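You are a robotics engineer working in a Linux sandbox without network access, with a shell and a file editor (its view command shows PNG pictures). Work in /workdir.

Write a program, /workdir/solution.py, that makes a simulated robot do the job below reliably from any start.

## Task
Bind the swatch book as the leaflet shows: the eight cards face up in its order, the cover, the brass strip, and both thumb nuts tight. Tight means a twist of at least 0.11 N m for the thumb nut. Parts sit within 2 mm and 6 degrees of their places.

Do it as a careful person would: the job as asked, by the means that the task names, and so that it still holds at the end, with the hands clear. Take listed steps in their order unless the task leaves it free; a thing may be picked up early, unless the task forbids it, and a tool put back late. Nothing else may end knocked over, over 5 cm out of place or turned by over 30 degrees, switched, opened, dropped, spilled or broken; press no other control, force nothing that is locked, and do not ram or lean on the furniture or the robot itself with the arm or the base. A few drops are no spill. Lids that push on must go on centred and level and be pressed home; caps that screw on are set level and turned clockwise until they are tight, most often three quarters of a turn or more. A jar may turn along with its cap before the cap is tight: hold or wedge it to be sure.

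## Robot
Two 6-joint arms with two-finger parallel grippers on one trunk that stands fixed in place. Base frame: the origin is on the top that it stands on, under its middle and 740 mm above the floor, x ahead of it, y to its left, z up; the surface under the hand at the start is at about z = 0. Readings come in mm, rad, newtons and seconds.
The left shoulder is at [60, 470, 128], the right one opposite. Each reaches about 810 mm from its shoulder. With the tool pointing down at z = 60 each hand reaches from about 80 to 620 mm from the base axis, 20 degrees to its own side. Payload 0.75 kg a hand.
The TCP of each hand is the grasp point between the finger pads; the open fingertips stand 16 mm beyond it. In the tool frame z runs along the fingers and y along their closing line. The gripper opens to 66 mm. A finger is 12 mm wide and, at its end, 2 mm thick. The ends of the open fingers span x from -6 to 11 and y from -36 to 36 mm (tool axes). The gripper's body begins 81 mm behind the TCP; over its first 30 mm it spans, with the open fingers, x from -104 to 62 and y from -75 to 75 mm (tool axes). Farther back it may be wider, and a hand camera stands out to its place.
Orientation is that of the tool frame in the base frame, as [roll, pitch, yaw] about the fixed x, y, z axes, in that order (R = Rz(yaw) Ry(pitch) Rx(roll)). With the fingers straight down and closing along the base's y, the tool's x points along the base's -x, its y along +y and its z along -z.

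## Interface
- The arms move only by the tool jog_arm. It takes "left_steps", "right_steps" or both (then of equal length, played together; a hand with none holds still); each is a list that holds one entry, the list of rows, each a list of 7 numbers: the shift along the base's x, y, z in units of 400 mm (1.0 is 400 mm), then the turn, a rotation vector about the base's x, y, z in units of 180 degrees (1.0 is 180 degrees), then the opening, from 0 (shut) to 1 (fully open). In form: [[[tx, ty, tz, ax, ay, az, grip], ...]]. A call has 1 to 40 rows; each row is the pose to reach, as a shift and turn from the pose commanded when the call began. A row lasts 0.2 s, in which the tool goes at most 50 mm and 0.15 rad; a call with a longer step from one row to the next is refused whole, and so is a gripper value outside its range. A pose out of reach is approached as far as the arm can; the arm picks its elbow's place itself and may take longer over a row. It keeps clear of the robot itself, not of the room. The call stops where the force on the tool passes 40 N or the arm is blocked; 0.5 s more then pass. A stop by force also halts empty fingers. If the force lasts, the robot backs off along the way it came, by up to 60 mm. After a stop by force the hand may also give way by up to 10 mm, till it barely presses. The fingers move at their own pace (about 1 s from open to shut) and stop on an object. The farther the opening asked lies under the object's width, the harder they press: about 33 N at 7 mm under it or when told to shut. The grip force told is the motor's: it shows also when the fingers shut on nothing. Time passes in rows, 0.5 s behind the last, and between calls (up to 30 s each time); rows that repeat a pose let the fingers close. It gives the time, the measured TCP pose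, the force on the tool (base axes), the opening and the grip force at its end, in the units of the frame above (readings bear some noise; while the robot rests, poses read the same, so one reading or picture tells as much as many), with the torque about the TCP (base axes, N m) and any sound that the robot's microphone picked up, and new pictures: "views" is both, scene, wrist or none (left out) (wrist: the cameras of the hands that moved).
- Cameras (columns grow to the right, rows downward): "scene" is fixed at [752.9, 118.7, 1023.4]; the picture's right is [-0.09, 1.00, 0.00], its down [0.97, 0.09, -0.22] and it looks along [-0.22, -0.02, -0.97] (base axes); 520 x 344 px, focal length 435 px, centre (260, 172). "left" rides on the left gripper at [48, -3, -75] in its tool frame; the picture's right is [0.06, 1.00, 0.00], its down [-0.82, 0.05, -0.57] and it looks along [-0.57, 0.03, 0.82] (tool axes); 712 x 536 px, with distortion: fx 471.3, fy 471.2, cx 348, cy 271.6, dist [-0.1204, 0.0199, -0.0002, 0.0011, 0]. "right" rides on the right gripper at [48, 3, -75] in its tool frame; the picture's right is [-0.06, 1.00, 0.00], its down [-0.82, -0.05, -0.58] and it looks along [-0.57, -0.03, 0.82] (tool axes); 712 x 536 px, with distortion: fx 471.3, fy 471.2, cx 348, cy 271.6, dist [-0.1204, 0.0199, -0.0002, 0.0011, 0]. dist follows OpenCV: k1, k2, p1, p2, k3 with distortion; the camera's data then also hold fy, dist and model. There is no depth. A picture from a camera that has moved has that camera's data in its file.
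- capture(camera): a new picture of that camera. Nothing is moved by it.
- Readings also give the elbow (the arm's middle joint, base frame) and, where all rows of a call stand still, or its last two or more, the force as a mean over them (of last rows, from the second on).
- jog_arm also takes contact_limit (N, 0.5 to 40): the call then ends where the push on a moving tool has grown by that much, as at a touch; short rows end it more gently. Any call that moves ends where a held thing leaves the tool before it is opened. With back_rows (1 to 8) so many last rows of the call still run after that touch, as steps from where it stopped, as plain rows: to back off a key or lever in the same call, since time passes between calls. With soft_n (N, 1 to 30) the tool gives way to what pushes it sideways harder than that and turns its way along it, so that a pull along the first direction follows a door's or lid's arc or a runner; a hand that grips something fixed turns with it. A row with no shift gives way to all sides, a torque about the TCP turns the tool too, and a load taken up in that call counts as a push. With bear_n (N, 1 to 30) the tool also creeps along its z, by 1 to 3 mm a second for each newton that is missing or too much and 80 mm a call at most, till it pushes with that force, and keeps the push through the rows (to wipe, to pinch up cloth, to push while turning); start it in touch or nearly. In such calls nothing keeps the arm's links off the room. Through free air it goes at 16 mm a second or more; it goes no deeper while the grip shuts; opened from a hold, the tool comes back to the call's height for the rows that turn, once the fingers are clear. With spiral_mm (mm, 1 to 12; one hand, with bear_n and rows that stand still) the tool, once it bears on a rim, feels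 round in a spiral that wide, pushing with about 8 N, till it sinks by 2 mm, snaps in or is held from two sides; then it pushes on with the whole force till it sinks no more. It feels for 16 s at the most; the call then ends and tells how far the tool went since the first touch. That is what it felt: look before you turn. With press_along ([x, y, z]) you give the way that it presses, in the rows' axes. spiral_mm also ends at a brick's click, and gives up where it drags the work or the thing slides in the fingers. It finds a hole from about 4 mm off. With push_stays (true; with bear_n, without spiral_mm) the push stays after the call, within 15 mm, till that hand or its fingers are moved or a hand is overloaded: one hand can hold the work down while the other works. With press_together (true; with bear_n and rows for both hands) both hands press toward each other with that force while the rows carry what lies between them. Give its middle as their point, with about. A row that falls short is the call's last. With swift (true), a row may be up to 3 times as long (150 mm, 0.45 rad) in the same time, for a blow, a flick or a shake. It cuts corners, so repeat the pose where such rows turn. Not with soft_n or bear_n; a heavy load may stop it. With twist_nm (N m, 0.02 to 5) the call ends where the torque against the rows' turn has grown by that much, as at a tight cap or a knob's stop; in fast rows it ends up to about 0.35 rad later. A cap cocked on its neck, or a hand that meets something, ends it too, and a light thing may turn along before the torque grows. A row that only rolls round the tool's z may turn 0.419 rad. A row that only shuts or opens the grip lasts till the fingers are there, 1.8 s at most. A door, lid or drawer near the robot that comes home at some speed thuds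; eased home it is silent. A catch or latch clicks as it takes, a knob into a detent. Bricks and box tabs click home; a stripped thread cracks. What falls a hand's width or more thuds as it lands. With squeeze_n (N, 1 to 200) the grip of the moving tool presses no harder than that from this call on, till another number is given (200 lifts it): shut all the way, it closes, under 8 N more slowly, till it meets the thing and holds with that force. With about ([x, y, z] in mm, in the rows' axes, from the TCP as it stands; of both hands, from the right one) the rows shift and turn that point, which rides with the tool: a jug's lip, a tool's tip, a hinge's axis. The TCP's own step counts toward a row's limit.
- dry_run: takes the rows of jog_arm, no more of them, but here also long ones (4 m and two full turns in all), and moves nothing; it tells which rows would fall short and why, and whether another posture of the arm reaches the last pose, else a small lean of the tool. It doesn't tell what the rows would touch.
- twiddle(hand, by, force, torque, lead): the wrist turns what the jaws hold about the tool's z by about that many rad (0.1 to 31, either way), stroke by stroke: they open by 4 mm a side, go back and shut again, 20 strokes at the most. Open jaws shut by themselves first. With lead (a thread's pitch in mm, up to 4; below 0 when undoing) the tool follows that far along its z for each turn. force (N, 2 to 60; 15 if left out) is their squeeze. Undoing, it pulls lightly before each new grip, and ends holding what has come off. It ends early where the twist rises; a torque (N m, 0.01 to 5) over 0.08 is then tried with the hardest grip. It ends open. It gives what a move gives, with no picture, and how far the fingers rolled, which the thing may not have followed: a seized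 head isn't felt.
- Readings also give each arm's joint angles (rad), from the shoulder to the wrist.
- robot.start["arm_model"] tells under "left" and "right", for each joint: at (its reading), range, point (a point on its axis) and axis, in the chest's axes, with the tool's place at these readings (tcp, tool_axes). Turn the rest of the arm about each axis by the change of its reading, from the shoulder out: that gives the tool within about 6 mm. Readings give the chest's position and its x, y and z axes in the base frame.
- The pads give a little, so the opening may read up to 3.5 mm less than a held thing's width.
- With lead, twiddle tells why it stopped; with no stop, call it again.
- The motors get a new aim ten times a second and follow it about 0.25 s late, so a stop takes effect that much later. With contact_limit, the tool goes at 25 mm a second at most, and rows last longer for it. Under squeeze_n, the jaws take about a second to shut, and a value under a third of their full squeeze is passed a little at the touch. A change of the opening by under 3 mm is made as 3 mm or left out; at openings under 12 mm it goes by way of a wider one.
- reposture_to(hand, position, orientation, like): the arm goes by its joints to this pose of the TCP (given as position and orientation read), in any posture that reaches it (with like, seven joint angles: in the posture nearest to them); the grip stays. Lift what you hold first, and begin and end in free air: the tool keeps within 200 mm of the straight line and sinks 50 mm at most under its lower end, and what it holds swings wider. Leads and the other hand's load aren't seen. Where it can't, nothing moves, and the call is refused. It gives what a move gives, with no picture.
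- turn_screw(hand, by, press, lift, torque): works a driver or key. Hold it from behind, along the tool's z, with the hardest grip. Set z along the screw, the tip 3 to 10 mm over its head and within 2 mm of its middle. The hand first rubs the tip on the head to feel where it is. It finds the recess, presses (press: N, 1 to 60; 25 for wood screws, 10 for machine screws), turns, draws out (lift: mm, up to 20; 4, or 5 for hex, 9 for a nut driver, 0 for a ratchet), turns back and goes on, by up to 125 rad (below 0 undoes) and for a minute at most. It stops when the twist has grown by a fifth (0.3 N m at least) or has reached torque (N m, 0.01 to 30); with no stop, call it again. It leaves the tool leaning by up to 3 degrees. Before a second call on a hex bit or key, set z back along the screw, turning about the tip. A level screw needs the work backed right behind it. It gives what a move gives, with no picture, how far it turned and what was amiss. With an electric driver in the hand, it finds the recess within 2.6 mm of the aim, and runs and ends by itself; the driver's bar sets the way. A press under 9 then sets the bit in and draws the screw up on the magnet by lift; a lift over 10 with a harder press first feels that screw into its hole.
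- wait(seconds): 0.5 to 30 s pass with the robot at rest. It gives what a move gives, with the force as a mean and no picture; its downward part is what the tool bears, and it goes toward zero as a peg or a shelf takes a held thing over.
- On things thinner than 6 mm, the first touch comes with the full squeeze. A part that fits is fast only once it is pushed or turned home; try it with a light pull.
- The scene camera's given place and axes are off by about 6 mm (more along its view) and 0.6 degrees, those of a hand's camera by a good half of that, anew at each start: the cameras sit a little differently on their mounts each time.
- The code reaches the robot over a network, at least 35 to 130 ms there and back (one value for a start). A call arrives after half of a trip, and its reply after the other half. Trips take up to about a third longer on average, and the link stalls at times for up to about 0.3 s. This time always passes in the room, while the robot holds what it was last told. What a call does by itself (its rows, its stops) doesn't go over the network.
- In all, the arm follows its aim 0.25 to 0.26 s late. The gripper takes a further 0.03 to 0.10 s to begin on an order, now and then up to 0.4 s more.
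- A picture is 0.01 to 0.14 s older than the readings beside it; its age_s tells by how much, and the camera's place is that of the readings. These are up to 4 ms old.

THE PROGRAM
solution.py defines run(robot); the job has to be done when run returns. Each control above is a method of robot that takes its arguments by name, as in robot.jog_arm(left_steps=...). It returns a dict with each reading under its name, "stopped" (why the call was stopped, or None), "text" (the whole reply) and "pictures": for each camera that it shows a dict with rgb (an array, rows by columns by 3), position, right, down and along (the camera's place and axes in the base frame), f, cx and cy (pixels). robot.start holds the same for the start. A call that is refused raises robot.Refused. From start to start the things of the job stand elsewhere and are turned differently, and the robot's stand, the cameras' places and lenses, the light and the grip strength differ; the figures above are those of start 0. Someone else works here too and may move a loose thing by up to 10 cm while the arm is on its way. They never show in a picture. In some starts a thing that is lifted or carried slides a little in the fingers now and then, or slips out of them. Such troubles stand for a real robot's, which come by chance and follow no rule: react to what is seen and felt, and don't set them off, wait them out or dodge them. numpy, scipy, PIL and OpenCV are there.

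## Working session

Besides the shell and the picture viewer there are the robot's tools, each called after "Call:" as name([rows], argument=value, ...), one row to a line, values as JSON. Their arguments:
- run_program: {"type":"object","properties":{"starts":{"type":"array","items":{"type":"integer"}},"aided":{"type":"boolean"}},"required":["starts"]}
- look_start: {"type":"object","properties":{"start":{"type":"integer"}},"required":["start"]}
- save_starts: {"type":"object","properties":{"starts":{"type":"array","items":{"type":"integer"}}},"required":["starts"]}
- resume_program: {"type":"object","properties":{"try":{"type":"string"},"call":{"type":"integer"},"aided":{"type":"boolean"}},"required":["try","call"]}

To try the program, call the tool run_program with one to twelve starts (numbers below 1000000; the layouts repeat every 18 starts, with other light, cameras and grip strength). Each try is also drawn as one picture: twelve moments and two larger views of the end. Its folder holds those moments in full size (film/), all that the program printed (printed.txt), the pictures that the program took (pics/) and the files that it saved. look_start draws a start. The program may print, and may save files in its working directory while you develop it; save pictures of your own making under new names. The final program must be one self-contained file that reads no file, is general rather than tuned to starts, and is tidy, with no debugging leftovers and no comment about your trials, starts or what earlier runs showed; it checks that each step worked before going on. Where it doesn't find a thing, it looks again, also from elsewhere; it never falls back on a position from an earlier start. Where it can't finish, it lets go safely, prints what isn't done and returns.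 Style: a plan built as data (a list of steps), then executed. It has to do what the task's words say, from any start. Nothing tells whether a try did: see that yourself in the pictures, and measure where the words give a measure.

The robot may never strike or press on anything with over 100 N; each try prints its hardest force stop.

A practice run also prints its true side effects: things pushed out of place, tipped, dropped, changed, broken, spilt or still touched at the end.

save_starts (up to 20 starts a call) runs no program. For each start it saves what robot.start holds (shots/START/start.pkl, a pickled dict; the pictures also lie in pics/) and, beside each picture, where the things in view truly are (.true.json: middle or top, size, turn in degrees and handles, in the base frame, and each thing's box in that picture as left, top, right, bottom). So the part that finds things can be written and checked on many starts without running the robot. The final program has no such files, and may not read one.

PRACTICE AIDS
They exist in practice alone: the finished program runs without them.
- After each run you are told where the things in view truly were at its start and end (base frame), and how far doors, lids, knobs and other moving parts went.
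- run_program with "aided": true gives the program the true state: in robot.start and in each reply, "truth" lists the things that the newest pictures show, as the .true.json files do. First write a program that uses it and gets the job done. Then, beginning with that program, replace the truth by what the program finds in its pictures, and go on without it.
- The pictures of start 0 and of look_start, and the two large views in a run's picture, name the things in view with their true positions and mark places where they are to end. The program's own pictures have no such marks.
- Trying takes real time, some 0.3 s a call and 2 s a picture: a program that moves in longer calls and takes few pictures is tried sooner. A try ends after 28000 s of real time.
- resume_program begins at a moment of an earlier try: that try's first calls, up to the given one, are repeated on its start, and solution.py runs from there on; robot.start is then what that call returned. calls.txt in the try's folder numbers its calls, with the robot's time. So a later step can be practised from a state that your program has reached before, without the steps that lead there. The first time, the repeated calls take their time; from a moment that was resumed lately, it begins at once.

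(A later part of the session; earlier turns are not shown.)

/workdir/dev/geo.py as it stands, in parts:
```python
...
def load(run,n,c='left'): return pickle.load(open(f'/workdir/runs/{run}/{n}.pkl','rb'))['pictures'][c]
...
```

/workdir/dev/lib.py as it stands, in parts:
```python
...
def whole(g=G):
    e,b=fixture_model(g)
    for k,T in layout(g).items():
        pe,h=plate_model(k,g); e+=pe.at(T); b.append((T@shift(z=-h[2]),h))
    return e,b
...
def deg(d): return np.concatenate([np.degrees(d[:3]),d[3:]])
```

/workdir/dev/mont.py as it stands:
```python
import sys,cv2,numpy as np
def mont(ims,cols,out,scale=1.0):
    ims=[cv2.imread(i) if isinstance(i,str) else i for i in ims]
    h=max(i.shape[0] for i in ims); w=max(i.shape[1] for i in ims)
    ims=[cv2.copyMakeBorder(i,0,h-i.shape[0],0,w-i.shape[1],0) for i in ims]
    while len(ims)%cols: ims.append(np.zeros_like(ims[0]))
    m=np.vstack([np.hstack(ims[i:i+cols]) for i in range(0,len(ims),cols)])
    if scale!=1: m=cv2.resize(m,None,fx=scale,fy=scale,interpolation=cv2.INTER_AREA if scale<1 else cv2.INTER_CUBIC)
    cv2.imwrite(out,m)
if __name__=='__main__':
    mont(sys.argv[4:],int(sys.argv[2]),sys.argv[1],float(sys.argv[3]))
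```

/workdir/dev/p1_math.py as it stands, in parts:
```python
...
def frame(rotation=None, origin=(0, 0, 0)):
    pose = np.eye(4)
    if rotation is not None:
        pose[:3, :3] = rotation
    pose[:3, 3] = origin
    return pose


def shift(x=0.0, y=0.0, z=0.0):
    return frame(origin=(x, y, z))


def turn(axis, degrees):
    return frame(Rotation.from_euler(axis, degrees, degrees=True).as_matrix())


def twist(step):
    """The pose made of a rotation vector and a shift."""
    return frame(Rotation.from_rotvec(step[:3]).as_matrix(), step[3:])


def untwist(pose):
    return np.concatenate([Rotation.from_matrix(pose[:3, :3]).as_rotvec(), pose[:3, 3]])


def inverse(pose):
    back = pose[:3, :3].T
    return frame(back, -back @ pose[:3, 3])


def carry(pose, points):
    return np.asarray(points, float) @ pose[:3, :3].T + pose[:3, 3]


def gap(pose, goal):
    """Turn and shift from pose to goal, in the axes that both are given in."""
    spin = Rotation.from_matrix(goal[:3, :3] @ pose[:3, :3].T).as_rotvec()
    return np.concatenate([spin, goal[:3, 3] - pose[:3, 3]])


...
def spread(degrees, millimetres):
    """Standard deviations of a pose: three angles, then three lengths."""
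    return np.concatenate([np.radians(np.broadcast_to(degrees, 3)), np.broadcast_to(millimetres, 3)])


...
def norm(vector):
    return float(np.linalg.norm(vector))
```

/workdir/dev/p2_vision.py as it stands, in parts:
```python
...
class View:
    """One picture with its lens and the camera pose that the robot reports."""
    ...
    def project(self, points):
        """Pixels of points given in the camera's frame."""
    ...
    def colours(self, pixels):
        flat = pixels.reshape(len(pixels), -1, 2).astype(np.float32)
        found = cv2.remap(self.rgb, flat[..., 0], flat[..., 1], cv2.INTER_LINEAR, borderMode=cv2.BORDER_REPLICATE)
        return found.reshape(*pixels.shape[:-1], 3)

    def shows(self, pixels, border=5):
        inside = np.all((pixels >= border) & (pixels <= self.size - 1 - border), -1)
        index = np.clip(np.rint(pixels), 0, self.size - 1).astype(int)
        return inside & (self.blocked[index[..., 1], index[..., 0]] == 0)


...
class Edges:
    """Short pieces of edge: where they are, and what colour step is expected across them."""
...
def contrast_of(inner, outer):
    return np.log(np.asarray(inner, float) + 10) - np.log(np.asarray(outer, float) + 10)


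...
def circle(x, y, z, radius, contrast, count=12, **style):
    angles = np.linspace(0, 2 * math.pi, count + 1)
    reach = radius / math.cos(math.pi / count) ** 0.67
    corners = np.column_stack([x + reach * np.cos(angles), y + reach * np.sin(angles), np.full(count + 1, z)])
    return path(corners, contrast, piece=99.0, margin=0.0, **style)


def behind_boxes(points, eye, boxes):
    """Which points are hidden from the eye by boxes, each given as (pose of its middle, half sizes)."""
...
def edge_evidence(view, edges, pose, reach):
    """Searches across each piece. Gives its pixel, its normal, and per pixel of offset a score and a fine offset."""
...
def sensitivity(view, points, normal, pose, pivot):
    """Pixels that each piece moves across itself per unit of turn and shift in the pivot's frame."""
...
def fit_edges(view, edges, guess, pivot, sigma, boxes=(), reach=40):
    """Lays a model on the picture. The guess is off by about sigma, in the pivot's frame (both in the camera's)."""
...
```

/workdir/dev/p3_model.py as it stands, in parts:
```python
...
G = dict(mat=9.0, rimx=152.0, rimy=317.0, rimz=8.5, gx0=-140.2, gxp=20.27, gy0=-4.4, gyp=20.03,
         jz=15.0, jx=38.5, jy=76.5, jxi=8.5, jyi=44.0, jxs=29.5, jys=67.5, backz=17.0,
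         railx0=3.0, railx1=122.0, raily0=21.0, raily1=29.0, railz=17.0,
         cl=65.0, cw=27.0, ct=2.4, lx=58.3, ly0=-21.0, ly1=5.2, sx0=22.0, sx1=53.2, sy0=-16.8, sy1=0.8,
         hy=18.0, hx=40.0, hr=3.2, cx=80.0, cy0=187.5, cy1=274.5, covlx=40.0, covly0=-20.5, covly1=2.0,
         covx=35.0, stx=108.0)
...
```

View /workdir/pics/m1.png

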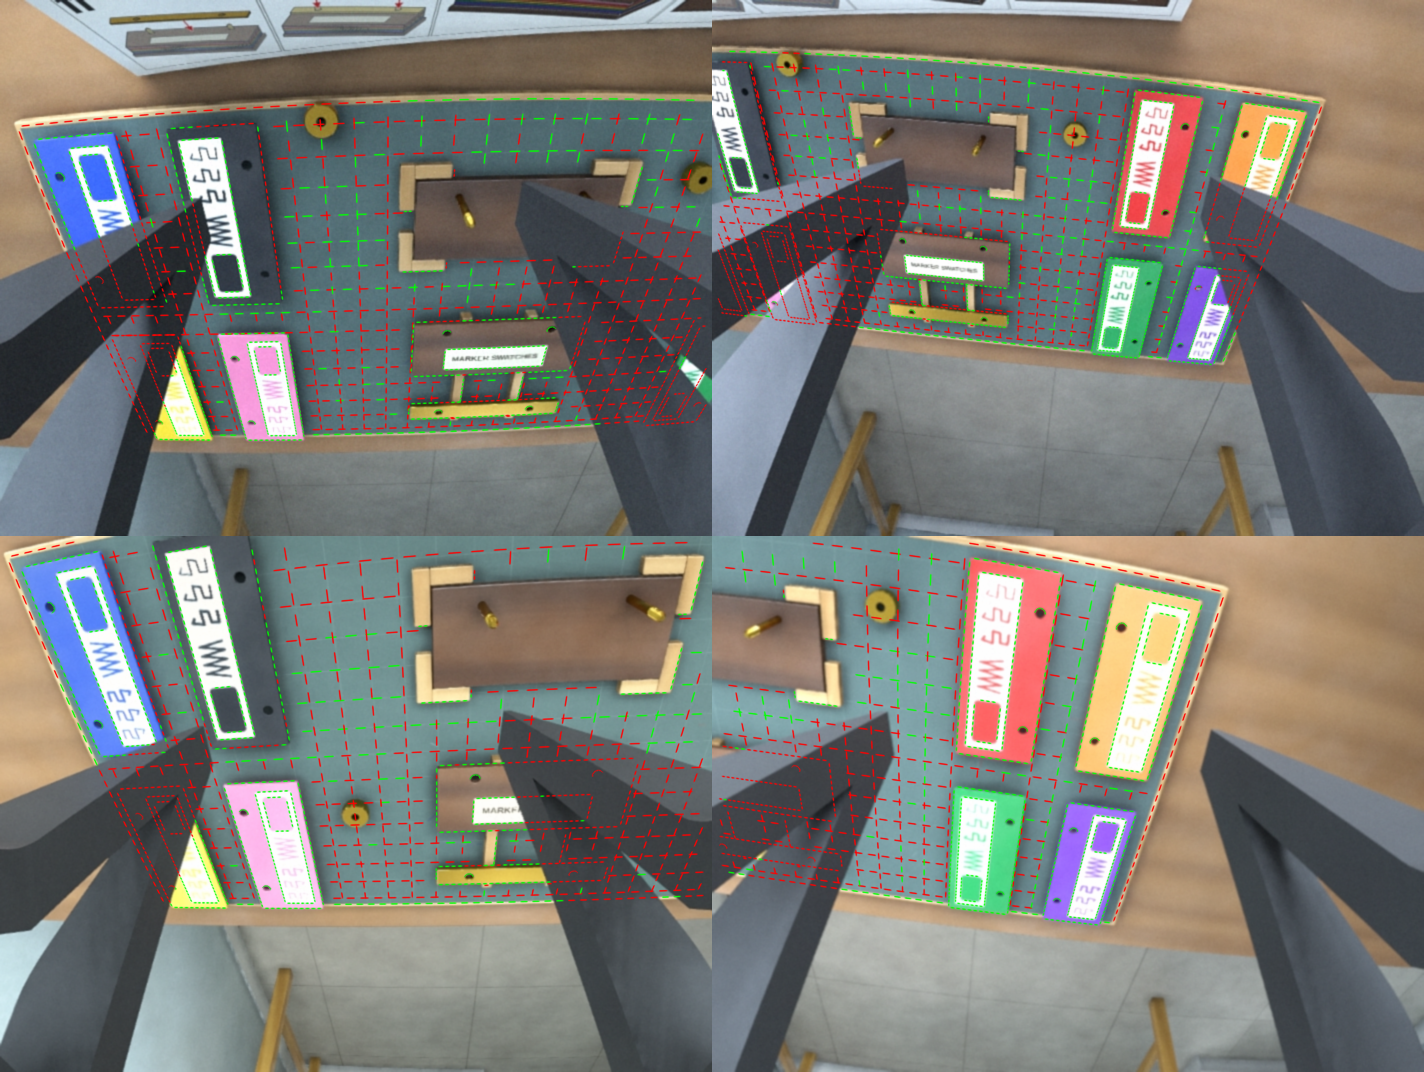

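```bash
cd /workdir; cat > dev/collect.py <<'EOF'
from lib import *
E,B=whole()
E0=E[E.kind!=LINE]
out=[]
for i in range(18):
    s=pickle.load(open(f'/workdir/shots/{i}/start.pkl','rb'))['pictures']
    t=json.load(open(f'/workdir/shots/{i}/pics/000_scene.true.json'))['things'][-1]['centre']
    for c in ('right','left'):
        v=View(s[c]); g=inverse(v.reported)@shift(t[0],t[1],0)
        f=fit_edges(v,E0,g,np.eye(4),spread(3,6),B,70); out.append((f'{i}{c}',s[c],f.pose))
for run,names in (('003_start0','a0 a1 a2 a3 a4 a5 a6 a7 a8'),('004_start0','c0 c1 c2 c5 c6 c7 c8')):
    for n in names.split():
        p=pickle.load(open(f'/workdir/runs/{run}/{n}.pkl','rb'))['pictures']['left']
        v=View(p); g=inverse(v.reported)@shift(460,100,0); g=twist(np.array([.025,.035,.06,0,0,0]))@g
        f=fit_edges(v,E,g,np.eye(4),spread(1.5,5),B,50); out.append((n,p,f.pose)); print(n,deg(untwist(inverse(v.reported)@shift(460,100,0)@inverse(f.pose))),f.found)
pickle.dump(out,open('/workdir/dev/views.pkl','wb'))
EOF
cd dev; python3 collect.py; python3 - <<'EOF'
from lib import *
out=pickle.load(open('views.pkl','rb'))
s=2.5
X,Y=np.meshgrid(np.arange(-165,165,1/s),np.arange(-330,330,1/s),indexing='ij')
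ims=[]
for group in (out[:12],out[12:36]):
  st=[]
  for n,p,T in group:
    v=View(p); uv=v.project(carry(T,np.stack([X,Y,X*0+9],-1))); c=v.colours(uv).mean(2)
    h=(c/(cv2.GaussianBlur(c,(0,0),6)+1)-1); h[~v.shows(uv)]=np.nan; h[np.abs(h)>.15]=np.nan; st.append(h)
  m=np.nan_to_num(np.nanmean(st,0)); ims.append(np.dstack([np.clip(128+m*3000,0,255).astype(np.uint8)]*3))
mont(ims,1,'../pics/m1.png',0.9)
EOF
```

```text
a0 [-1.88 -1.62 -3.66 -1.93 -1.91 -4.36] 748.0
a1 [-1.95 -1.28 -3.9  -2.27 -1.39 -4.08] 649.0
a2 [-1.94 -1.1  -4.01 -2.52 -1.24 -4.11] 455.0
a3 [-3.46  1.76 -1.64 -5.87  3.88 -0.97] 635.0
a4 [-2.64  3.35 -1.18 -3.97  5.71 -2.51] 570.0
a5 [-3.73  0.81 -1.21 -4.79  2.68 -0.05] 213.0
a6 [-0.67 -2.14 -4.03 -2.14 -0.27 -6.23] 371.0
a7 [-1.28 -1.97 -3.91 -1.06 -0.26 -5.25] 302.0
a8 [-1.37 -1.48 -4.18 -3.46 -0.48 -5.17] 497.0
c0 [-1.4  -0.73 -0.32  2.29  2.57 -3.81] 266.0
c1 [-2.92  3.18 -1.31 -4.79  5.   -2.37] 581.0
c2 [-3.46  0.78 -1.63 -5.48  4.16  0.35] 160.0
c5 [-2.34  3.57 -0.65 -2.75  4.09 -3.51] 632.0
c6 [-2.01  0.62 -0.34  4.96  4.82 -2.34] 268.0
c7 [-2.09 -1.97 -3.17 -1.   -2.48 -0.44] 672.0
c8 [-2.21 -1.77 -3.48 -1.12 -2.97 -1.04] 380.0<stdin>:11: RuntimeWarning: Mean of empty slice
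```

View /workdir/pics/m1.png

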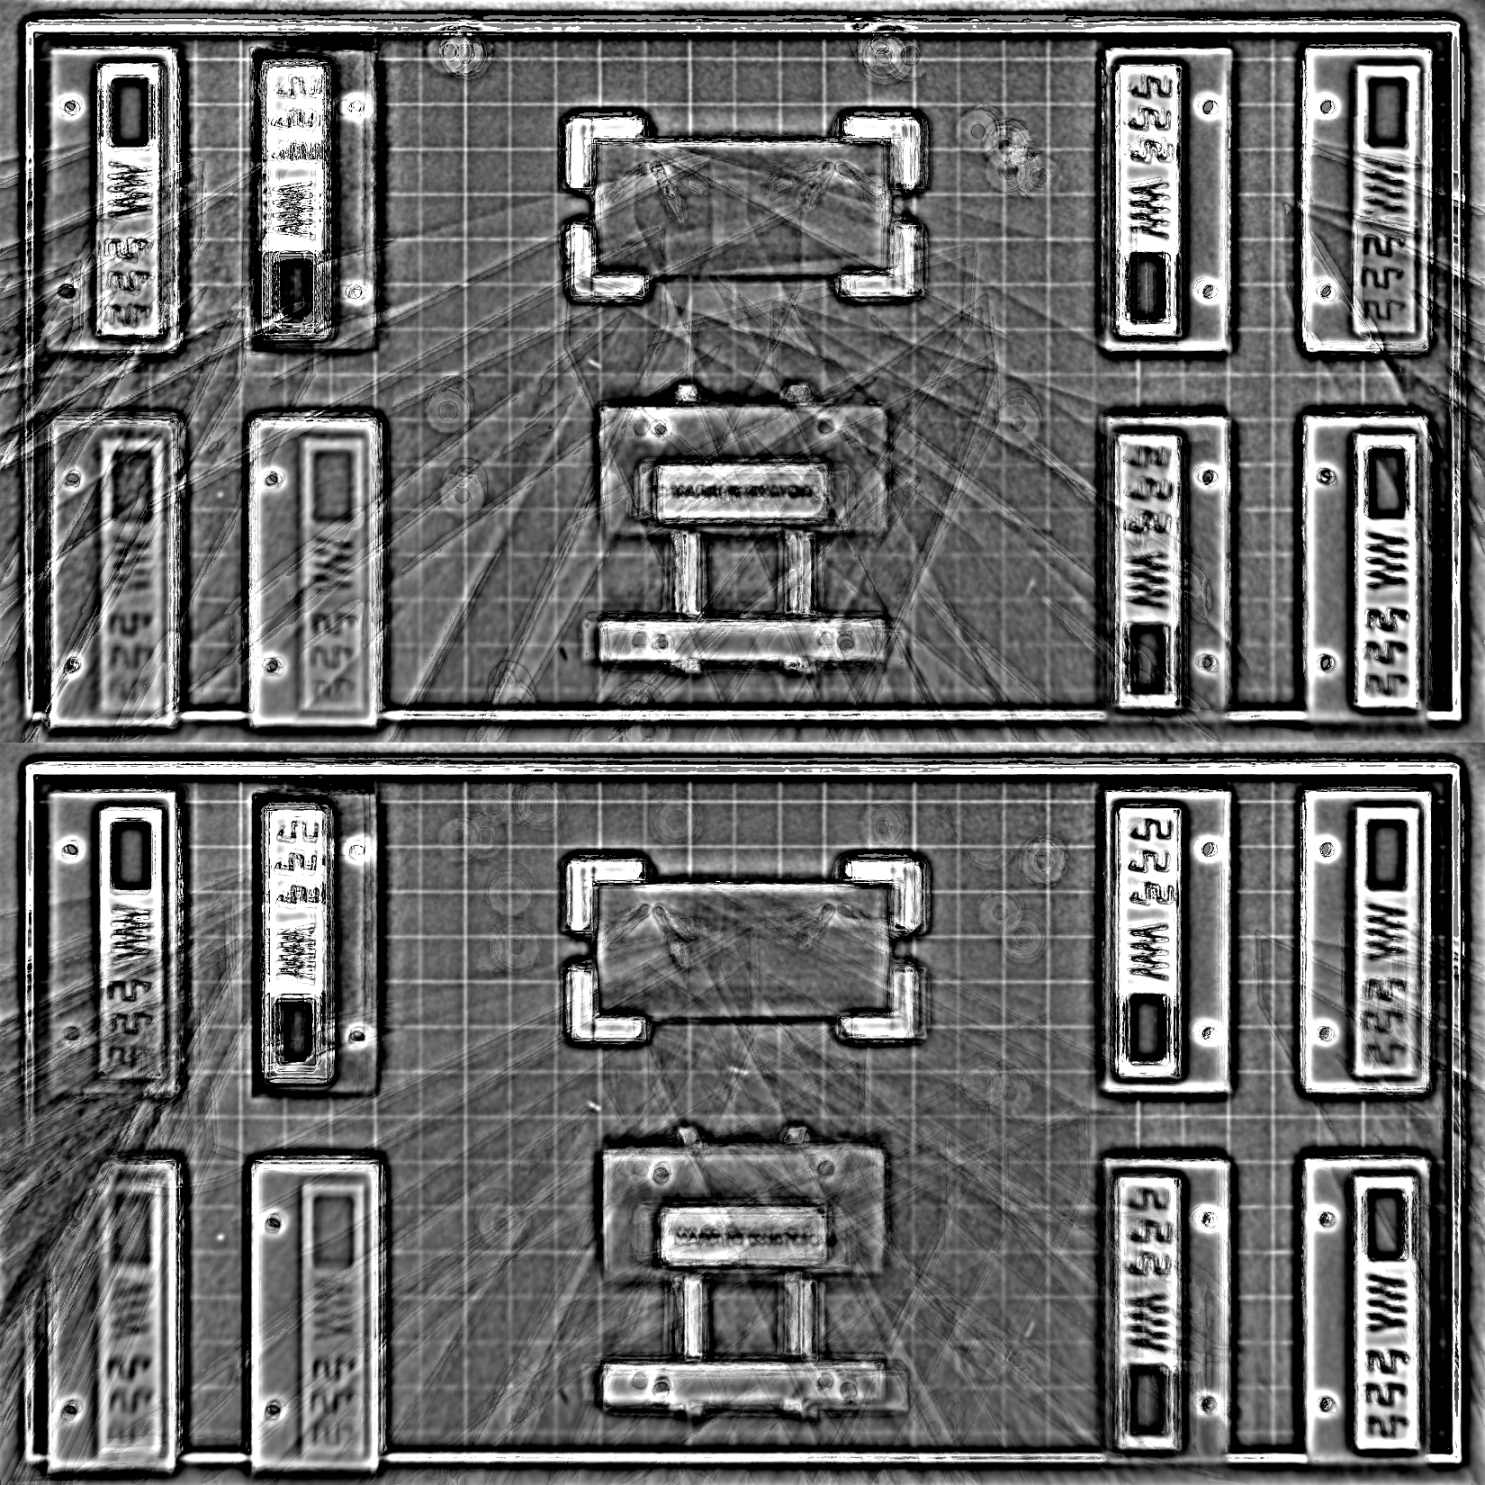

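```bash
cd /workdir/dev; cat > bundle.py <<'EOF'
from lib import *
def vis(view,E,pose,boxes):
    eye=inverse(pose)[:3,3]; facing=np.sum(E.out*(eye-E.point),1)>0
    ok=~(facing&(E.kind==BLOCK))&~(~facing&(E.kind==HOLE))
    P=E.point-np.outer(E.depth*facing,(0,0,1))
    for end in (P-E.half,P+E.half):
        l=carry(pose,end); ok&=(l[:,2]>15)&view.shows(view.project(l))&~behind_boxes(end,eye,boxes)
    return np.flatnonzero(ok),facing
def bundle(views,build,g,free,its=(6,5,4,3,3,2.5),lens=True):
    g=dict(g); dl=np.zeros(4)
    for size in its:
        E,B=build(g); dE=[]
        for k in free:
            h=dict(g); h[k]+=1e-5; E2,_=build(h); assert len(E2)==len(E),k
            dE.append(((E2.point-E.point)/1e-5,(E2.depth-E.depth)/1e-5))
        n=len(free)+4; H=np.eye(n)*np.array([1/2.**2]*len(free)+[1 if lens else 1e9]*4); b=np.zeros(n); keep=[]; rs=[]; ks=[]
        for it in views:
            v,T=it[1],it[2]
            idx,fac=vis(v,E,T,B); S=E[idx]; f=fac[idx]; S.point=S.point-np.outer(S.depth*f,(0,0,1))
            px,nr,sc,off=edge_evidence(v,S,T,int(math.ceil(size)))
            ch=np.argmax(sc*np.exp(-.5*(off/(.6*size))**2),1); r=np.arange(len(S)); m=off[r,ch]; w=sc[r,ch]*np.clip(1-(m/size)**2,0,1)**2
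            Jp=sensitivity(v,S.point,nr,T,np.eye(4))
            cols=[np.sum((v.project(carry(T,S.point+1e-3*(dp[idx]-np.outer(dd[idx]*f,(0,0,1)))))-px)*nr,1)/1e-3 for dp,dd in dE]
            rel=(px-v.centre)/v.focal; rad=np.sum(rel*nr,1)
            Jg=np.column_stack(cols+[nr[:,0],nr[:,1],rad,rad*np.sum(rel**2,1)])
            A=(Jp.T*w)@Jp+np.diag(1/spread(3,6)**2); C=(Jp.T*w)@Jg; Ai=np.linalg.inv(A); bp=(Jp.T*w)@m
            H+=(Jg.T*w)@Jg-C.T@Ai@C; b+=(Jg.T*w)@m-C.T@Ai@bp; keep.append((Ai,bp,C)); rs.append(m[w>.15]); ks.append(S.kind[w>.15])
        d=np.linalg.solve(H,b); sd=np.sqrt(np.diag(np.linalg.inv(H)))
        for it,(Ai,bp,C) in zip(views,keep):
            it[2]=twist(Ai@(bp-C@d))@it[2]; v=it[1]; v.centre=v.centre+d[-4:-2]; v.focal=v.focal+d[-2]; v.distortion=v.distortion+np.array([d[-1]/471,0,0,0,0])
        dl+=d[-4:]
        for k,x in zip(free,d): g[k]+=x
        rs=np.concatenate(rs); ks=np.concatenate(ks)
        print(size,len(rs),[(k,int((ks==k).sum()),round(float(np.sqrt(np.mean(rs[ks==k]**2))),2)) for k in range(5) if (ks==k).any()],dl)
    print(', '.join(f'{k}={g[k]:.2f}({s:.2f})' for k,s in zip(free,sd)))
    return g
if __name__=='__main__':
    out=pickle.load(open('views.pkl','rb')); views=[[n,View(p),T] for n,p,T in out]
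    g=bundle(views,whole,G,[k for k in G if k not in('backz','cx','railz')],its=(6,6,5,4,3,3,2.5,2,2))
    pickle.dump(g,open('g.pkl','wb'))
EOF
python3 bundle.py
```

```text
Traceback (most recent call last):
  File "/workdir/dev/bundle.py", line 39, in <module>
    g=bundle(views,whole,G,[k for k in G if k not in('backz','cx','railz')],its=(6,6,5,4,3,3,2.5,2,2))
  File "/workdir/dev/bundle.py", line 14, in bundle
    h=dict(g); h[k]+=1e-5; E2,_=build(h); assert len(E2)==len(E),k
                                                 ^^^^^^^^^^^^^^^
AssertionError: jxs
```

```bash
cd /workdir/dev; sed -i 's/jxs=29.5/jxs=29.53/; s/jys=67.5/jys=67.53/; s/cl=65.0/cl=65.01/; s/cw=27.0/cw=27.01/;s/covlx=40.0/covlx=40.01/' p3_model.py; python3 bundle.py
```

```text
6 45052 [(0, 18597, 0.71), (1, 14823, 1.02), (2, 8141, 1.27), (3, 1330, 0.83), (4, 2161, 0.69)] [-0.32  0.54  0.99 -0.25]
6 45415 [(0, 18588, 0.45), (1, 14819, 0.95), (2, 8390, 0.52), (3, 1446, 0.52), (4, 2172, 0.67)] [-0.27  0.78  1.05 -0.07]
5 45113 [(0, 18509, 0.37), (1, 14722, 0.84), (2, 8339, 0.46), (3, 1395, 0.38), (4, 2148, 0.55)] [-0.23  0.73  1.08 -0.14]
4 44614 [(0, 18443, 0.31), (1, 14387, 0.7), (2, 8269, 0.4), (3, 1389, 0.31), (4, 2126, 0.43)] [-0.24  0.63  1.14 -0.17]
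3 43863 [(0, 18361, 0.26), (1, 13861, 0.55), (2, 8148, 0.35), (3, 1384, 0.27), (4, 2109, 0.35)] [-0.23  0.57  1.19 -0.19]
3 43807 [(0, 18357, 0.26), (1, 13784, 0.53), (2, 8164, 0.35), (3, 1392, 0.26), (4, 2110, 0.34)] [-0.22  0.53  1.15 -0.19]
2.5 43262 [(0, 18274, 0.22), (1, 13412, 0.44), (2, 8093, 0.32), (3, 1388, 0.22), (4, 2095, 0.3)] [-0.19  0.52  1.15 -0.2 ]
2 42768 [(0, 18229, 0.2), (1, 13091, 0.37), (2, 7966, 0.3), (3, 1395, 0.19), (4, 2087, 0.29)] [-0.16  0.51  1.05 -0.18]
2 42750 [(0, 18228, 0.2), (1, 13075, 0.37), (2, 7958, 0.3), (3, 1404, 0.18), (4, 2085, 0.28)] [-0.15  0.49  0.99 -0.17]
mat=8.88(0.05), rimx=150.83(0.03), rimy=316.04(0.09), rimz=8.66(0.05), gx0=-138.75(0.03), gxp=20.00(0.01), gy0=-3.82(0.02), gyp=20.01(0.01), jz=14.30(0.10), jx=38.88(0.05), jy=76.91(0.07), jxi=8.16(0.06), jyi=45.15(0.06), jxs=29.47(2.00), jys=67.51(2.00), railx0=3.51(0.49), railx1=124.22(0.15), raily0=21.36(0.07), raily1=28.68(0.07), cl=64.87(0.02), cw=26.89(0.01), ct=2.20(0.03), lx=58.20(0.02), ly0=-21.21(0.01), ly1=5.18(0.01), sx0=22.23(0.03), sx1=53.27(0.04), sy0=-16.90(0.02), sy1=0.75(0.02), hy=17.98(0.03), hx=40.01(0.03), hr=3.18(0.02), cy0=188.13(0.05), cy1=275.12(0.07), covlx=40.19(0.05), covly0=-20.38(0.04), covly1=1.93(0.04), covx=34.78(0.04), stx=107.91(0.05)
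```

```bash
cd /workdir/dev; cat > b2.py <<'EOF'
from bundle import *
g=pickle.load(open('g.pkl','rb'))
g.update(mat=9.0,cy0=188,cy1=275,gxp=20,gyp=20,hy=18,hx=40,covx=35,stx=108,cl=65.001,cw=27.001)
out=pickle.load(open('views.pkl','rb')); views=[[n,View(p),T] for n,p,T in out]
E,B=whole(g)
for it in views: it[2]=fit_edges(it[1],E,it[2],np.eye(4),spread(1,4),B,20).pose
g=bundle(views,whole,g,'rimx rimy rimz gx0 gy0 jz jx jy jxi jyi railx1 raily0 raily1 railz ct lx ly0 ly1 sx0 sx1 sy0 sy1 hr covlx covly0 covly1'.split(),its=(3,2.5,2,2,1.5,1.5))
pickle.dump(g,open('g2.pkl','wb'))
pickle.dump([(n,p,it[2]) for (n,p,T),it in zip(out,views)],open('views2.pkl','wb'))
D={it[0]:it for it in views}
ims=[]
for n,pt in (('c1',(-93,40,36)),('c0',(-93,40,36)),('a6',(-93,40,36)),('a5',(-93,40,36))):
    _,v,T=D[n]; im=cv2.resize(v.rgb[:,:,::-1].astype(np.uint8),None,fx=4,fy=4,interpolation=cv2.INTER_CUBIC)
    def P(x): return tuple((((v.project(carry(T,np.array(x,float)))+.5)*4-.5)*16).astype(int))
    for z,r in ((17,2.5),(42,2.5),(52,2.5),(55,1.3)):
        for a in range(0,360,30): cv2.circle(im,P((-93+r*math.cos(math.radians(a)),40+r*math.sin(math.radians(a)),z)),12,(0,255,0),-1,cv2.LINE_AA,4)
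    u,w=np.array(P(pt))//16; ims.append(cv2.copyMakeBorder(im,400,400,400,400,0)[w+100:w+700,u+220:u+580])
mont(ims,4,'../pics/m1.png')
EOF
python3 b2.py
```

```text
3 44010 [(0, 18424, 0.25), (1, 13867, 0.56), (2, 8184, 0.34), (3, 1422, 0.27), (4, 2113, 0.3)] [-0.21 -0.61  0.57 -0.03]
2.5 43548 [(0, 18358, 0.22), (1, 13542, 0.46), (2, 8130, 0.33), (3, 1411, 0.2), (4, 2107, 0.29)] [-0.23 -0.73  0.67 -0.03]
2 43017 [(0, 18306, 0.2), (1, 13186, 0.39), (2, 8017, 0.3), (3, 1404, 0.16), (4, 2104, 0.28)] [-0.24 -0.72  0.64 -0.01]
2 42980 [(0, 18305, 0.2), (1, 13149, 0.39), (2, 8019, 0.3), (3, 1404, 0.15), (4, 2103, 0.28)] [-0.25 -0.72  0.62 -0.01]
1.5 42228 [(0, 18269, 0.19), (1, 12698, 0.33), (2, 7784, 0.27), (3, 1399, 0.13), (4, 2078, 0.25)] [-0.28 -0.68  0.53  0.03]
1.5 42192 [(0, 18268, 0.19), (1, 12663, 0.32), (2, 7784, 0.27), (3, 1401, 0.13), (4, 2076, 0.25)] [-0.3  -0.66  0.51  0.03]
rimx=150.86(0.02), rimy=315.90(0.04), rimz=8.70(0.04), gx0=-138.78(0.02), gy0=-3.84(0.02), jz=14.32(0.10), jx=38.89(0.05), jy=76.97(0.07), jxi=8.16(0.07), jyi=45.07(0.06), railx1=124.75(0.16), raily0=21.13(0.09), raily1=28.90(0.09), railz=16.54(0.14), ct=2.15(0.03), lx=58.21(0.02), ly0=-21.21(0.01), ly1=5.17(0.01), sx0=22.22(0.03), sx1=53.27(0.04), sy0=-16.90(0.02), sy1=0.75(0.02), hr=3.18(0.02), covlx=40.17(0.05), covly0=-20.21(0.04), covly1=2.08(0.04)
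```

View /workdir/pics/m1.png

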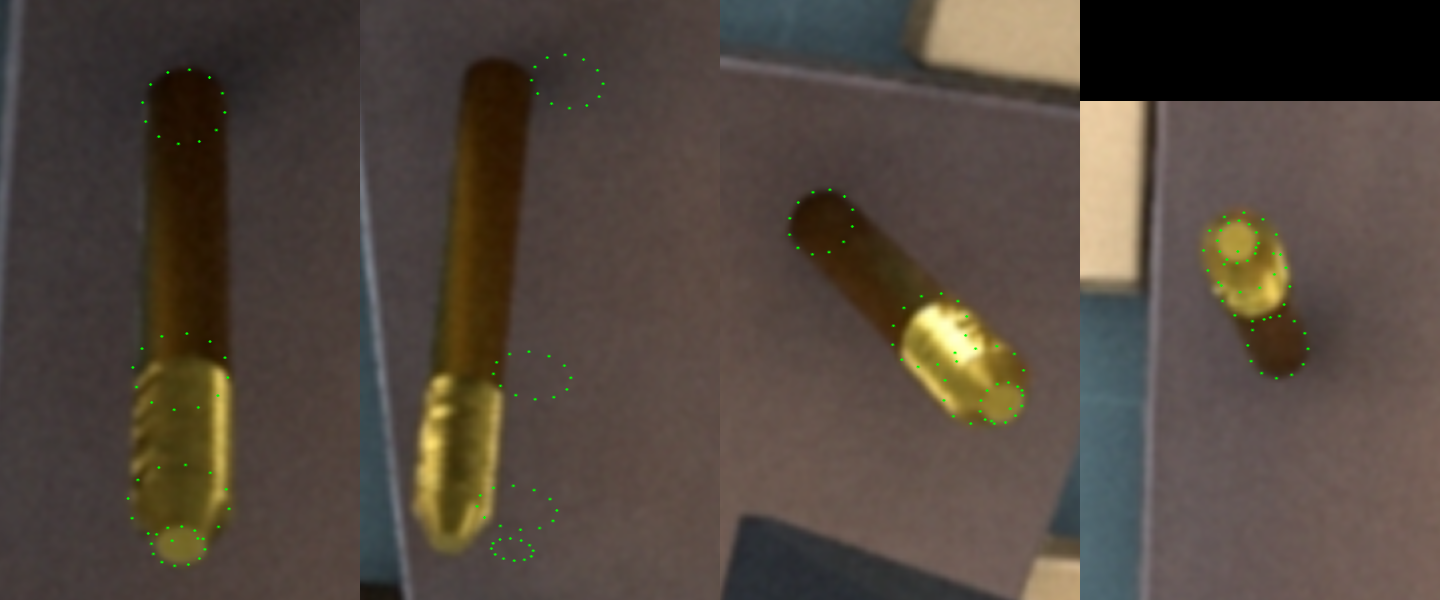

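```bash
cd /workdir/dev; cat > fing.py <<'EOF'
from lib import *
from scipy.optimize import least_squares
s=pickle.load(open('../shots/0/start.pkl','rb'))
def tool(s,h): return frame(Rotation.from_euler('xyz',s[h+'_orientation']).as_matrix(),s[h+'_position'])
for h in ('left','right'):
    Ms=[]
    for i in range(18):
        s=pickle.load(open(f'../shots/{i}/start.pkl','rb')); Ms.append(untwist(inverse(tool(s,h))@View(s['pictures'][h]).reported))
    print(h,np.round(deg(np.mean(Ms,0)),3).tolist(),deg(np.std(Ms,0)))
    if h=='left': M=twist(np.mean(Ms,0)); v=View(s['pictures'][h])
obs={(66.1,-1):[(191,160),(196,201),(70,535),(0,203)],(66.1,1):[(499,177),(490,215),(583,535),(711,232)],
     (19.9,-1):[(297,164),(298,205),(224,535),(140,243)],(19.9,1):[(392,170),(389,210),(447,535),(622,270)]}
def res(x):
    r=[]
    for (w,sg),o in obs.items():
        def P(p): return v.project(carry(inverse(M),np.array([p[0],sg*(w/2+p[1])+x[0],p[2]])))
        A,B=x[1:4],x[4:7]; r+=list(P(A)-o[0])+list(P(B)-o[1])
        for a,e,q in ((B,np.array([x[7],x[8],-30]),o[2]),(A,np.array([x[9],x[10],-20]),o[3])):
            pts=np.array([P(a+(e-a)*t) for t in np.linspace(0,1.6,60)]); d=np.linalg.norm(pts-q,axis=1); k=min(np.argmin(d),58); t=pts[k+1]-pts[k]; t/=norm(t); dd=q-pts[k]; r.append(t[0]*dd[1]-t[1]*dd[0])
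    return np.array(r)
r=least_squares(res,[0,4,0,16,-4,0,16,-10,0,10,15]); print(r.x,np.sqrt(np.mean(r.fun**2)))
ims=[pickle.load(open(f'../runs/004_start0/g{n}.pkl','rb'))['pictures']['left']['rgb'][:,:,::-1] for n in (10,8,6,4,2,0)]
ims=[(255*(i/255.)**.6).astype(np.uint8) for i in ims]
mont(ims[1:5],2,'../pics/m1.png')
EOF
python3 fing.py
```

```text
left [-28.072, -26.445, 83.608, 47.986, -2.845, -74.185] [0.07 0.07 0.06 0.25 0.32 0.18]
right [-26.834, -28.531, 90.198, 48.028, 2.871, -74.51] [0.06 0.06 0.06 0.45 0.47 0.13]
[ -0.37   8.33   0.35  20.85  -1.11   0.4   20.69 -20.78   6.    22.12   3.1 ] 2.7919157164795543
```

View /workdir/pics/m1.png

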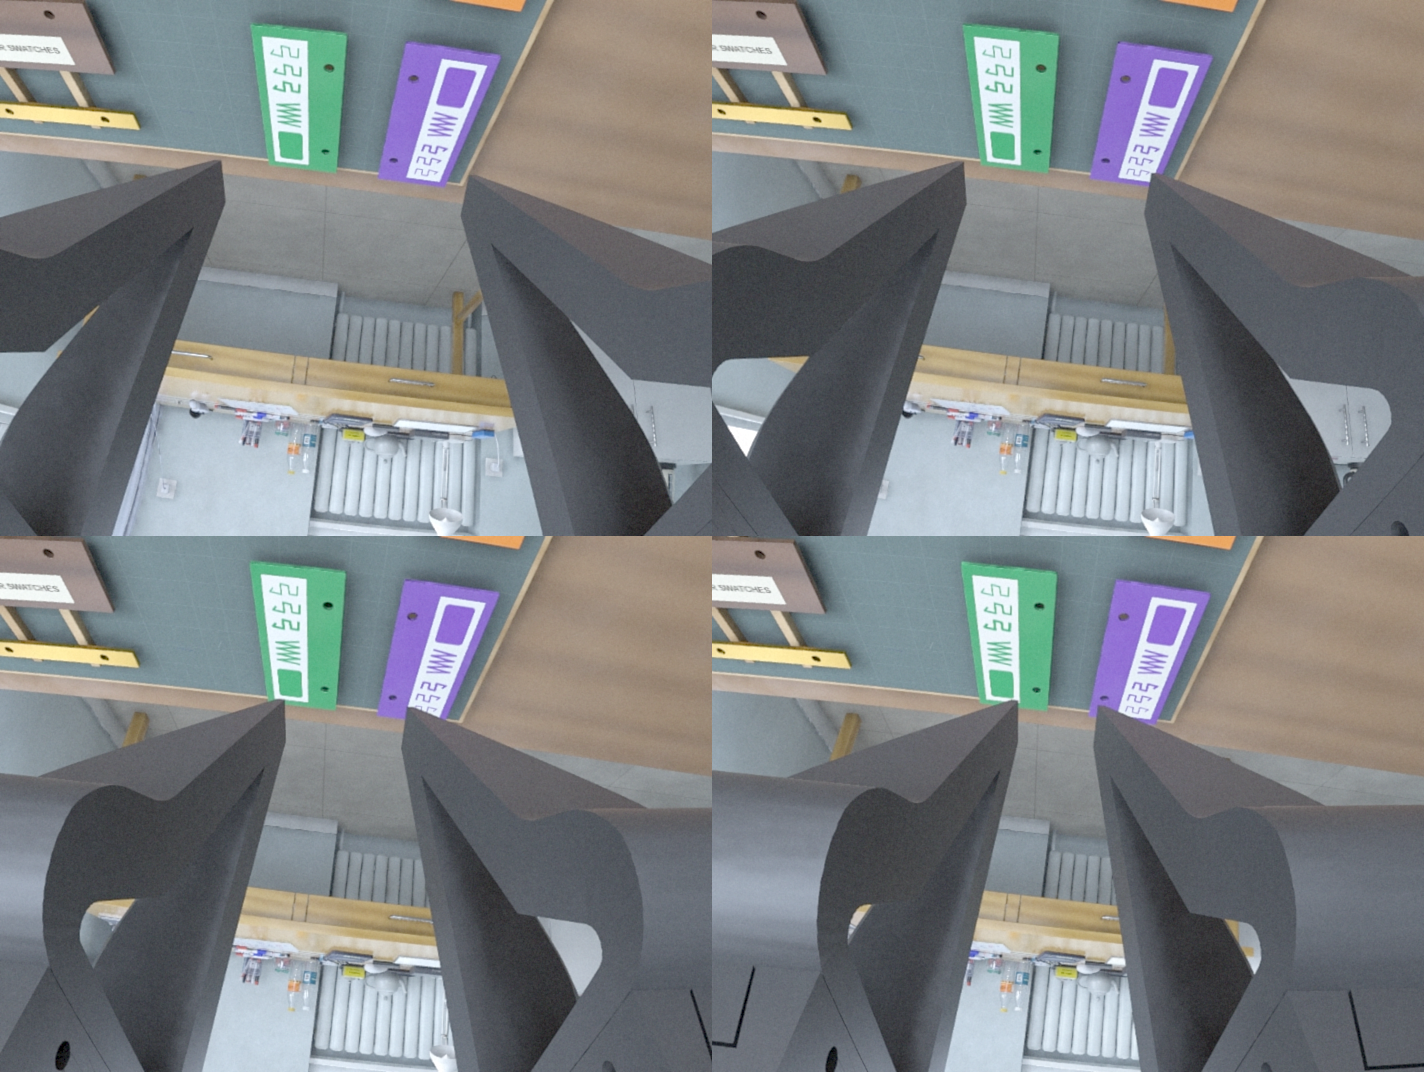

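```bash
cd /workdir/dev; cat > fing2.py <<'EOF'
from lib import *
MOUNT={'left':twist(np.r_[np.radians([-28.072,-26.445,83.608]),47.986,-2.845,-74.185]),'right':twist(np.r_[np.radians([-26.834,-28.531,90.198]),48.028,2.871,-74.51])}
F=dict(ax=8.33,ay=.35,az=20.85,bx=-1.11,by=.4,cx=-20.78,cy=6.,dx=8.33,dy=2.,ex=22.12,ey=6.,y0=-0.37)
FC=contrast_of((45,47,55),(100,110,115))
def seg(a,b,out,n,t0=0.03,t1=1.):
    a,b=np.array(a,float),np.array(b,float); t=np.linspace(t0,t1,2*n+1)[1::2]
    return Edges(a+np.outer(t,b-a),np.tile((b-a)*(t1-t0)/n*.45,(n,1)),np.tile(np.array(out,float),(n,1)),np.tile(FC,(n,1)),np.full(n,RIM),np.zeros(n))
def fingers(f,w):
    E=None
    for s in (-1,1):
        def P(x,y,z): return (x,s*(w/2+y)+f['y0'],z)
        e=seg(P(f['ax'],f['ay'],f['az']),P(f['bx'],f['by'],f['az']),(0,-s,0),6,.12,.88)+seg(P(f['bx'],f['by'],f['az']),P(f['cx'],f['cy'],-30),(0,-s,0),24,.03,1.05)+seg(P(f['dx'],f['dy'],f['az']),P(f['ex'],f['ey'],-20),(1,0,0),16,.03,.8)
        E=e if E is None else E+e
    return E
if __name__=='__main__':
    V=[(View(pickle.load(open(f'../runs/004_start0/g{n}.pkl','rb'))['pictures']['left']),w) for n,w in ((10,66),(8,52.9),(6,39.8),(4,26.2),(2,16.8))]
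    V+=[(View(pickle.load(open(f'../runs/003_start0/g{n}.pkl','rb'))['pictures']['left']),w) for n,w in ((10,66),(8,52.9),(5,33),(3,19.9))]
    V+=[(View(pickle.load(open(f'../runs/003_start0/a{n}.pkl','rb'))['pictures']['left']),66.05) for n in (0,1,2,4)]
    T=inverse(MOUNT['left']); f=dict(F); ks=list(f)
    for size in (25,20,15,10,6,4,3,2,2,2):
        J=[];m=[];W=[]
        for v,w in V:
            E=fingers(f,w); px,nr,sc,off=edge_evidence(v,E,T,size); ok=v.shows(px)
            ch=np.argmax(sc*np.exp(-.5*(off/(.6*size))**2),1); r=np.arange(len(E)); mm=off[r,ch]; W.append(sc[r,ch]*np.clip(1-(mm/size)**2,0,1)**2*ok); m.append(mm)
            cols=[np.sum((v.project(carry(T,fingers({**f,k:f[k]+1e-3},w).point))-px)*nr,1)/1e-3 for k in ks]
            J.append(np.column_stack(cols+list(sensitivity(v,E.point,nr,T,np.eye(4))[:,:3].T)))
        J=np.vstack(J);m=np.concatenate(m);W=np.concatenate(W)
        H=(J.T*W)@J+np.diag([1/9]*len(ks)+[1/.003**2]*3); d=np.linalg.solve(H,(J.T*W)@m)
        for k,x in zip(ks,d): f[k]+=x
        T=twist(np.r_[d[-3:],0,0,0])@T
    print((W>.15).sum(),len(W),np.sqrt(np.average(m**2,weights=W)),{k:round(float(x),2) for k,x in f.items()},np.sqrt(np.diag(np.linalg.inv(H))),deg(untwist(T@MOUNT['left'])))
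    pickle.dump(f,open('f.pkl','wb'))
    offs=[]
    for i in range(18):
        s=pickle.load(open(f'../shots/{i}/start.pkl','rb'))
        for h in ('left','right'):
            v=View(s['pictures'][h]); g=inverse(MOUNT[h]); ft=fit_edges(v,fingers(f,s[h+'_width']),g,np.eye(4),spread(.35,4),(),60)
            d=gap(MOUNT[h],inverse(ft.pose)); offs.append(d); print(i,h[0],deg(d),round(ft.share,2),end=' | ' if h=='left' else '\n')
    offs=np.array(offs); print(deg(np.median(offs,0)),deg(offs.mean(0)),deg(offs.std(0)), deg(np.sqrt(np.diag(ft.covariance))))
EOF
python3 fing2.py
```

```text
1179 1196 0.25355019113726135 {'ax': 8.26, 'ay': -0.01, 'az': 19.86, 'bx': -0.79, 'by': -0.06, 'cx': -19.09, 'cy': 5.09, 'dx': 9.15, 'dy': 1.81, 'ex': 17.03, 'ey': 19.52, 'y0': -1.04} [3.   0.07 0.2  0.3  0.04 0.13 0.06 0.32 0.51 0.25 0.57 0.07 0.   0.   0.  ] [-0.05  0.07  0.09  0.   -0.    0.  ]
0 l [ 0.07  0.03 -0.08  0.06 -0.14 -0.15] 0.95 | 0 r [ 0.13 -0.24 -0.14  2.6  -3.72  6.98] 0.92
1 l [-0.1  -0.16 -0.09 -6.28 -0.15  6.23] 1.0 | 1 r [ 0.06  0.01  0.07 -2.07 -0.03 10.34] 1.0
2 l [-0.28 -0.01 -0.29  0.67  1.09  3.59] 0.97 | 2 r [ 0.24 -0.14  0.28  3.76  1.15 -0.78] 0.93
3 l [-0.2   0.16 -0.23 -0.1  -0.75  2.28] 0.97 | 3 r [ 0.46 -0.13  0.28  2.34 -1.18  2.7 ] 0.98
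4 l [-0.34  0.03 -0.09 -3.58 -2.89  6.96] 1.0 | 4 r [ 0.05  0.1   0.21 -3.6   1.01 10.96] 0.98
5 l [-0.15  0.03 -0.07  0.86  0.99  6.76] 0.98 | 5 r [ 0.51 -0.13 -0.1   3.85 -1.26 -0.02] 0.97
6 l [-0.14  0.07  0.29  2.53 -3.52 -5.52] 0.99 | 6 r [ 0.15  0.05 -0.33 -0.25 -0.21  3.4 ] 0.99
7 l [-0.21  0.3   0.03 -4.15  1.69  6.36] 1.0 | 7 r [ 0.41 -0.16  0.19  1.26 -2.49  5.76] 0.97
8 l [-0.54  0.13 -0.03  3.15 -2.82  6.53] 1.0 | 8 r [-0.02 -0.09  0.45  3.12  2.79  0.62] 0.98
9 l [-0.24 -0.06 -0.04 -0.43 -4.39  3.63] 1.0 | 9 r [ 0.   -0.    0.27  2.46 -2.56  3.88] 0.97
10 l [ 0.14  0.04 -0.16  0.39 -2.06  6.01] 0.83 | 10 r [ 0.09 -0.16  0.3   0.85 -2.37  4.53] 0.93
11 l [-0.38  0.14 -0.24 -3.49 -0.14 11.1 ] 0.9 | 11 r [ 0.17  0.15 -0.03  4.61 -2.49 -0.8 ] 0.93
12 l [-0.1  -0.13 -0.23  2.88  2.11  5.  ] 0.99 | 12 r [ 0.19 -0.26  0.53  1.68  2.32 -3.31] 0.98
13 l [-0.62 -0.16 -0.04  1.13 -2.18  2.12] 0.98 | 13 r [ 0.44  0.   -0.28  3.13  0.8  -2.41] 0.97
14 l [-0.02  0.03 -0.08  2.91 -1.9  -2.66] 0.92 | 14 r [ 0.42  0.02 -0.01  3.69 -0.85  0.29] 0.95
15 l [-0.06 -0.02 -0.14  2.31 -0.69  3.37] 0.99 | 15 r [ 0.52 -0.03 -0.    4.26  4.37 -1.22] 0.9
16 l [-0.25 -0.17 -0.07  3.46 -1.04 -0.02] 0.99 | 16 r [ 0.22 -0.04  0.35  0.9  -0.58  4.37] 0.99
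17 l [-0.24  0.17 -0.17  5.37  2.15  1.65] 0.95 | 17 r [ 0.25 -0.14  0.54 -1.33 -2.42  5.91] 1.0
[ 0.03 -0.01 -0.04  1.47 -0.72  3.49] [ 0.02 -0.02  0.02  1.08 -0.62  3.18] [0.28 0.13 0.23 2.72 2.02 3.95] [0.14 0.14 0.05 0.24 0.2  0.1 ]
```

```bash
cd /workdir/dev; cat > p4_kin.py <<'EOF'


# ---------------------------------------------------------------------------
# Arms
# ---------------------------------------------------------------------------

JOINTS = [0, 1, 3, 4, 5, 6]
DOWN = turn("y", 180)


class Chain:
    """The kinematics of one arm, in the base frame."""

    def __init__(self, model, chest):
        self.home = np.array(model["at"], float)[JOINTS]
        self.limits = np.array(model["range"], float)[JOINTS]
        self.points = carry(chest, np.array(model["point"], float)[JOINTS])
        axes = np.array(model["axis"], float)[JOINTS] @ chest[:3, :3].T
        self.axes = axes / np.linalg.norm(axes, axis=1, keepdims=True)
        self.tool = chest @ frame(Rotation.from_matrix(np.array(model["tool_axes"], float).T).as_matrix(), model["tcp"])

    def links(self, joints):
        """The tool's pose, and each joint's axis and point."""
        pose, axes, points = np.eye(4), [], []
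        spins = Rotation.from_rotvec(self.axes * (joints - self.home)[:, None]).as_matrix()
        for axis, point, spin in zip(self.axes, self.points, spins):
            axes.append(pose[:3, :3] @ axis)
            points.append(carry(pose, point))
            pose = pose @ frame(spin, point - spin @ point)
        return pose @ self.tool, np.array(axes), np.array(points)

    def forward(self, joints):
        return self.links(joints)[0]

    def jacobian(self, joints):
        pose, axes, points = self.links(joints)
        return pose, np.vstack([axes.T, np.cross(axes, pose[:3, 3] - points).T])

    def solve(self, goal, near):
        """Joint angles for a pose, starting from the given ones; None where it is out of reach."""
        joints, scale = np.array(near, float), np.array([200.0] * 3 + [1.0] * 3)
        for _ in range(60):
            pose, jacobian = self.jacobian(joints)
            miss, jacobian = gap(pose, goal) * scale, jacobian * scale[:, None]
            if norm(miss) < 0.005:
                return joints
            step = np.linalg.solve(jacobian.T @ jacobian + np.eye(6) * min(norm(miss), 20.0) ** 2, jacobian.T @ miss)
            joints = np.clip(joints + step * min(1.0, 0.4 / max(norm(step), 1e-9)), *self.limits.T)
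        return None
EOF
cat > e3.py <<'EOF'
import pickle
def tool(s,h): return frame(Rotation.from_euler('xyz',s[h+'_orientation']).as_matrix(),s[h+'_position'])
def run(robot):
    st=robot.start; last=[st]; log=[]
    chest=frame(np.array(st['chest axes']).T,st['chest position'])
    y0=[t for t in st['truth'] if 'board' in t['name']][0]['centre'][1]
    ch={h:Chain(st['arm_model'][h],chest) for h in ('left','right')}
    cmd={h:tool(st,h) for h in ch}
    def go(h,T,tag,views=None):
        d=gap(cmd[h],T); n=max(1,int(math.ceil(max(norm(d[3:])/40,norm(d[:3])/.14))))
        rows=[[float(v) for v in (*(d[3:]*(i+1)/n/400),*(d[:3]*(i+1)/n/math.pi),1.0)] for i in range(n)]
        o=robot.jog_arm(**{h+'_steps':[rows]}); cmd[h]=T; last[0]=o
        if o['stopped']: print(tag,o['stopped'])
        e={k:v for k,v in o.items() if k not in('truth',)}; e.update(hand=h,cmd=T,tag=tag)
        if views: e['pic']=robot.capture(camera=h)['pictures'][h]
        log.append(e)
    def P(x,y,z,yaw,lean): return shift(x,y+y0,z)@turn('z',yaw)@DOWN@turn('y',lean)
    def stair(h):
        q=ch[h].solve(cmd[h],np.array(last[0][h+'_joint angles'])[JOINTS])
        for k,s in enumerate([1]*8+[-1]*14+[1]*14+[-1]*8):
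            q=q+s*np.array([.003,.003,-.004,.006,.006,.006]); go(h,ch[h].forward(q),'stair',k in (7,21,35))
    go('right',P(330,-350,220,0,0),'park')
    h='left'
    for a in [(400,230,200,0,20),(380,188,80,0,25),(380,275,80,0,25),(540,275,80,0,0),(540,188,80,0,-15),(420,100,160,0,0),(385,0,110,0,0),(385,0,100,-90,0),(385,0,100,-90,20),(385,0,100,-90,-20),(385,0,120,0,0),(385,0,100,90,0),(495,10,90,90,30),(560,10,90,90,35),(385,0,130,90,25),(385,0,100,90,25)]:
        go(h,P(*a),'survey',True)
    stair(h)
    go(h,P(385,100,200,0,0),'park'); go(h,P(330,300,220,0,0),'park')
    h='right'
    for a in [(400,-230,200,0,20),(380,-188,80,0,25),(380,-275,80,0,25),(380,-188,80,0,-25),(530,-275,80,0,-20),(530,-188,80,0,-25),(380,-150,130,0,0),(380,-100,130,90,-25),(385,-10,100,90,-32),(380,-150,130,0,0),(380,-150,130,-90,20),(385,-10,130,-90,35),(385,-10,100,-90,33)]:
        go(h,P(*a),'survey',True)
    stair(h)
    pickle.dump(dict(start={k:v for k,v in st.items()},log=log,y0=y0),open('log.pkl','wb'))
EOF
cat p1_math.py p4_kin.py e3.py > ../solution.py
```

```text
(no output)
```

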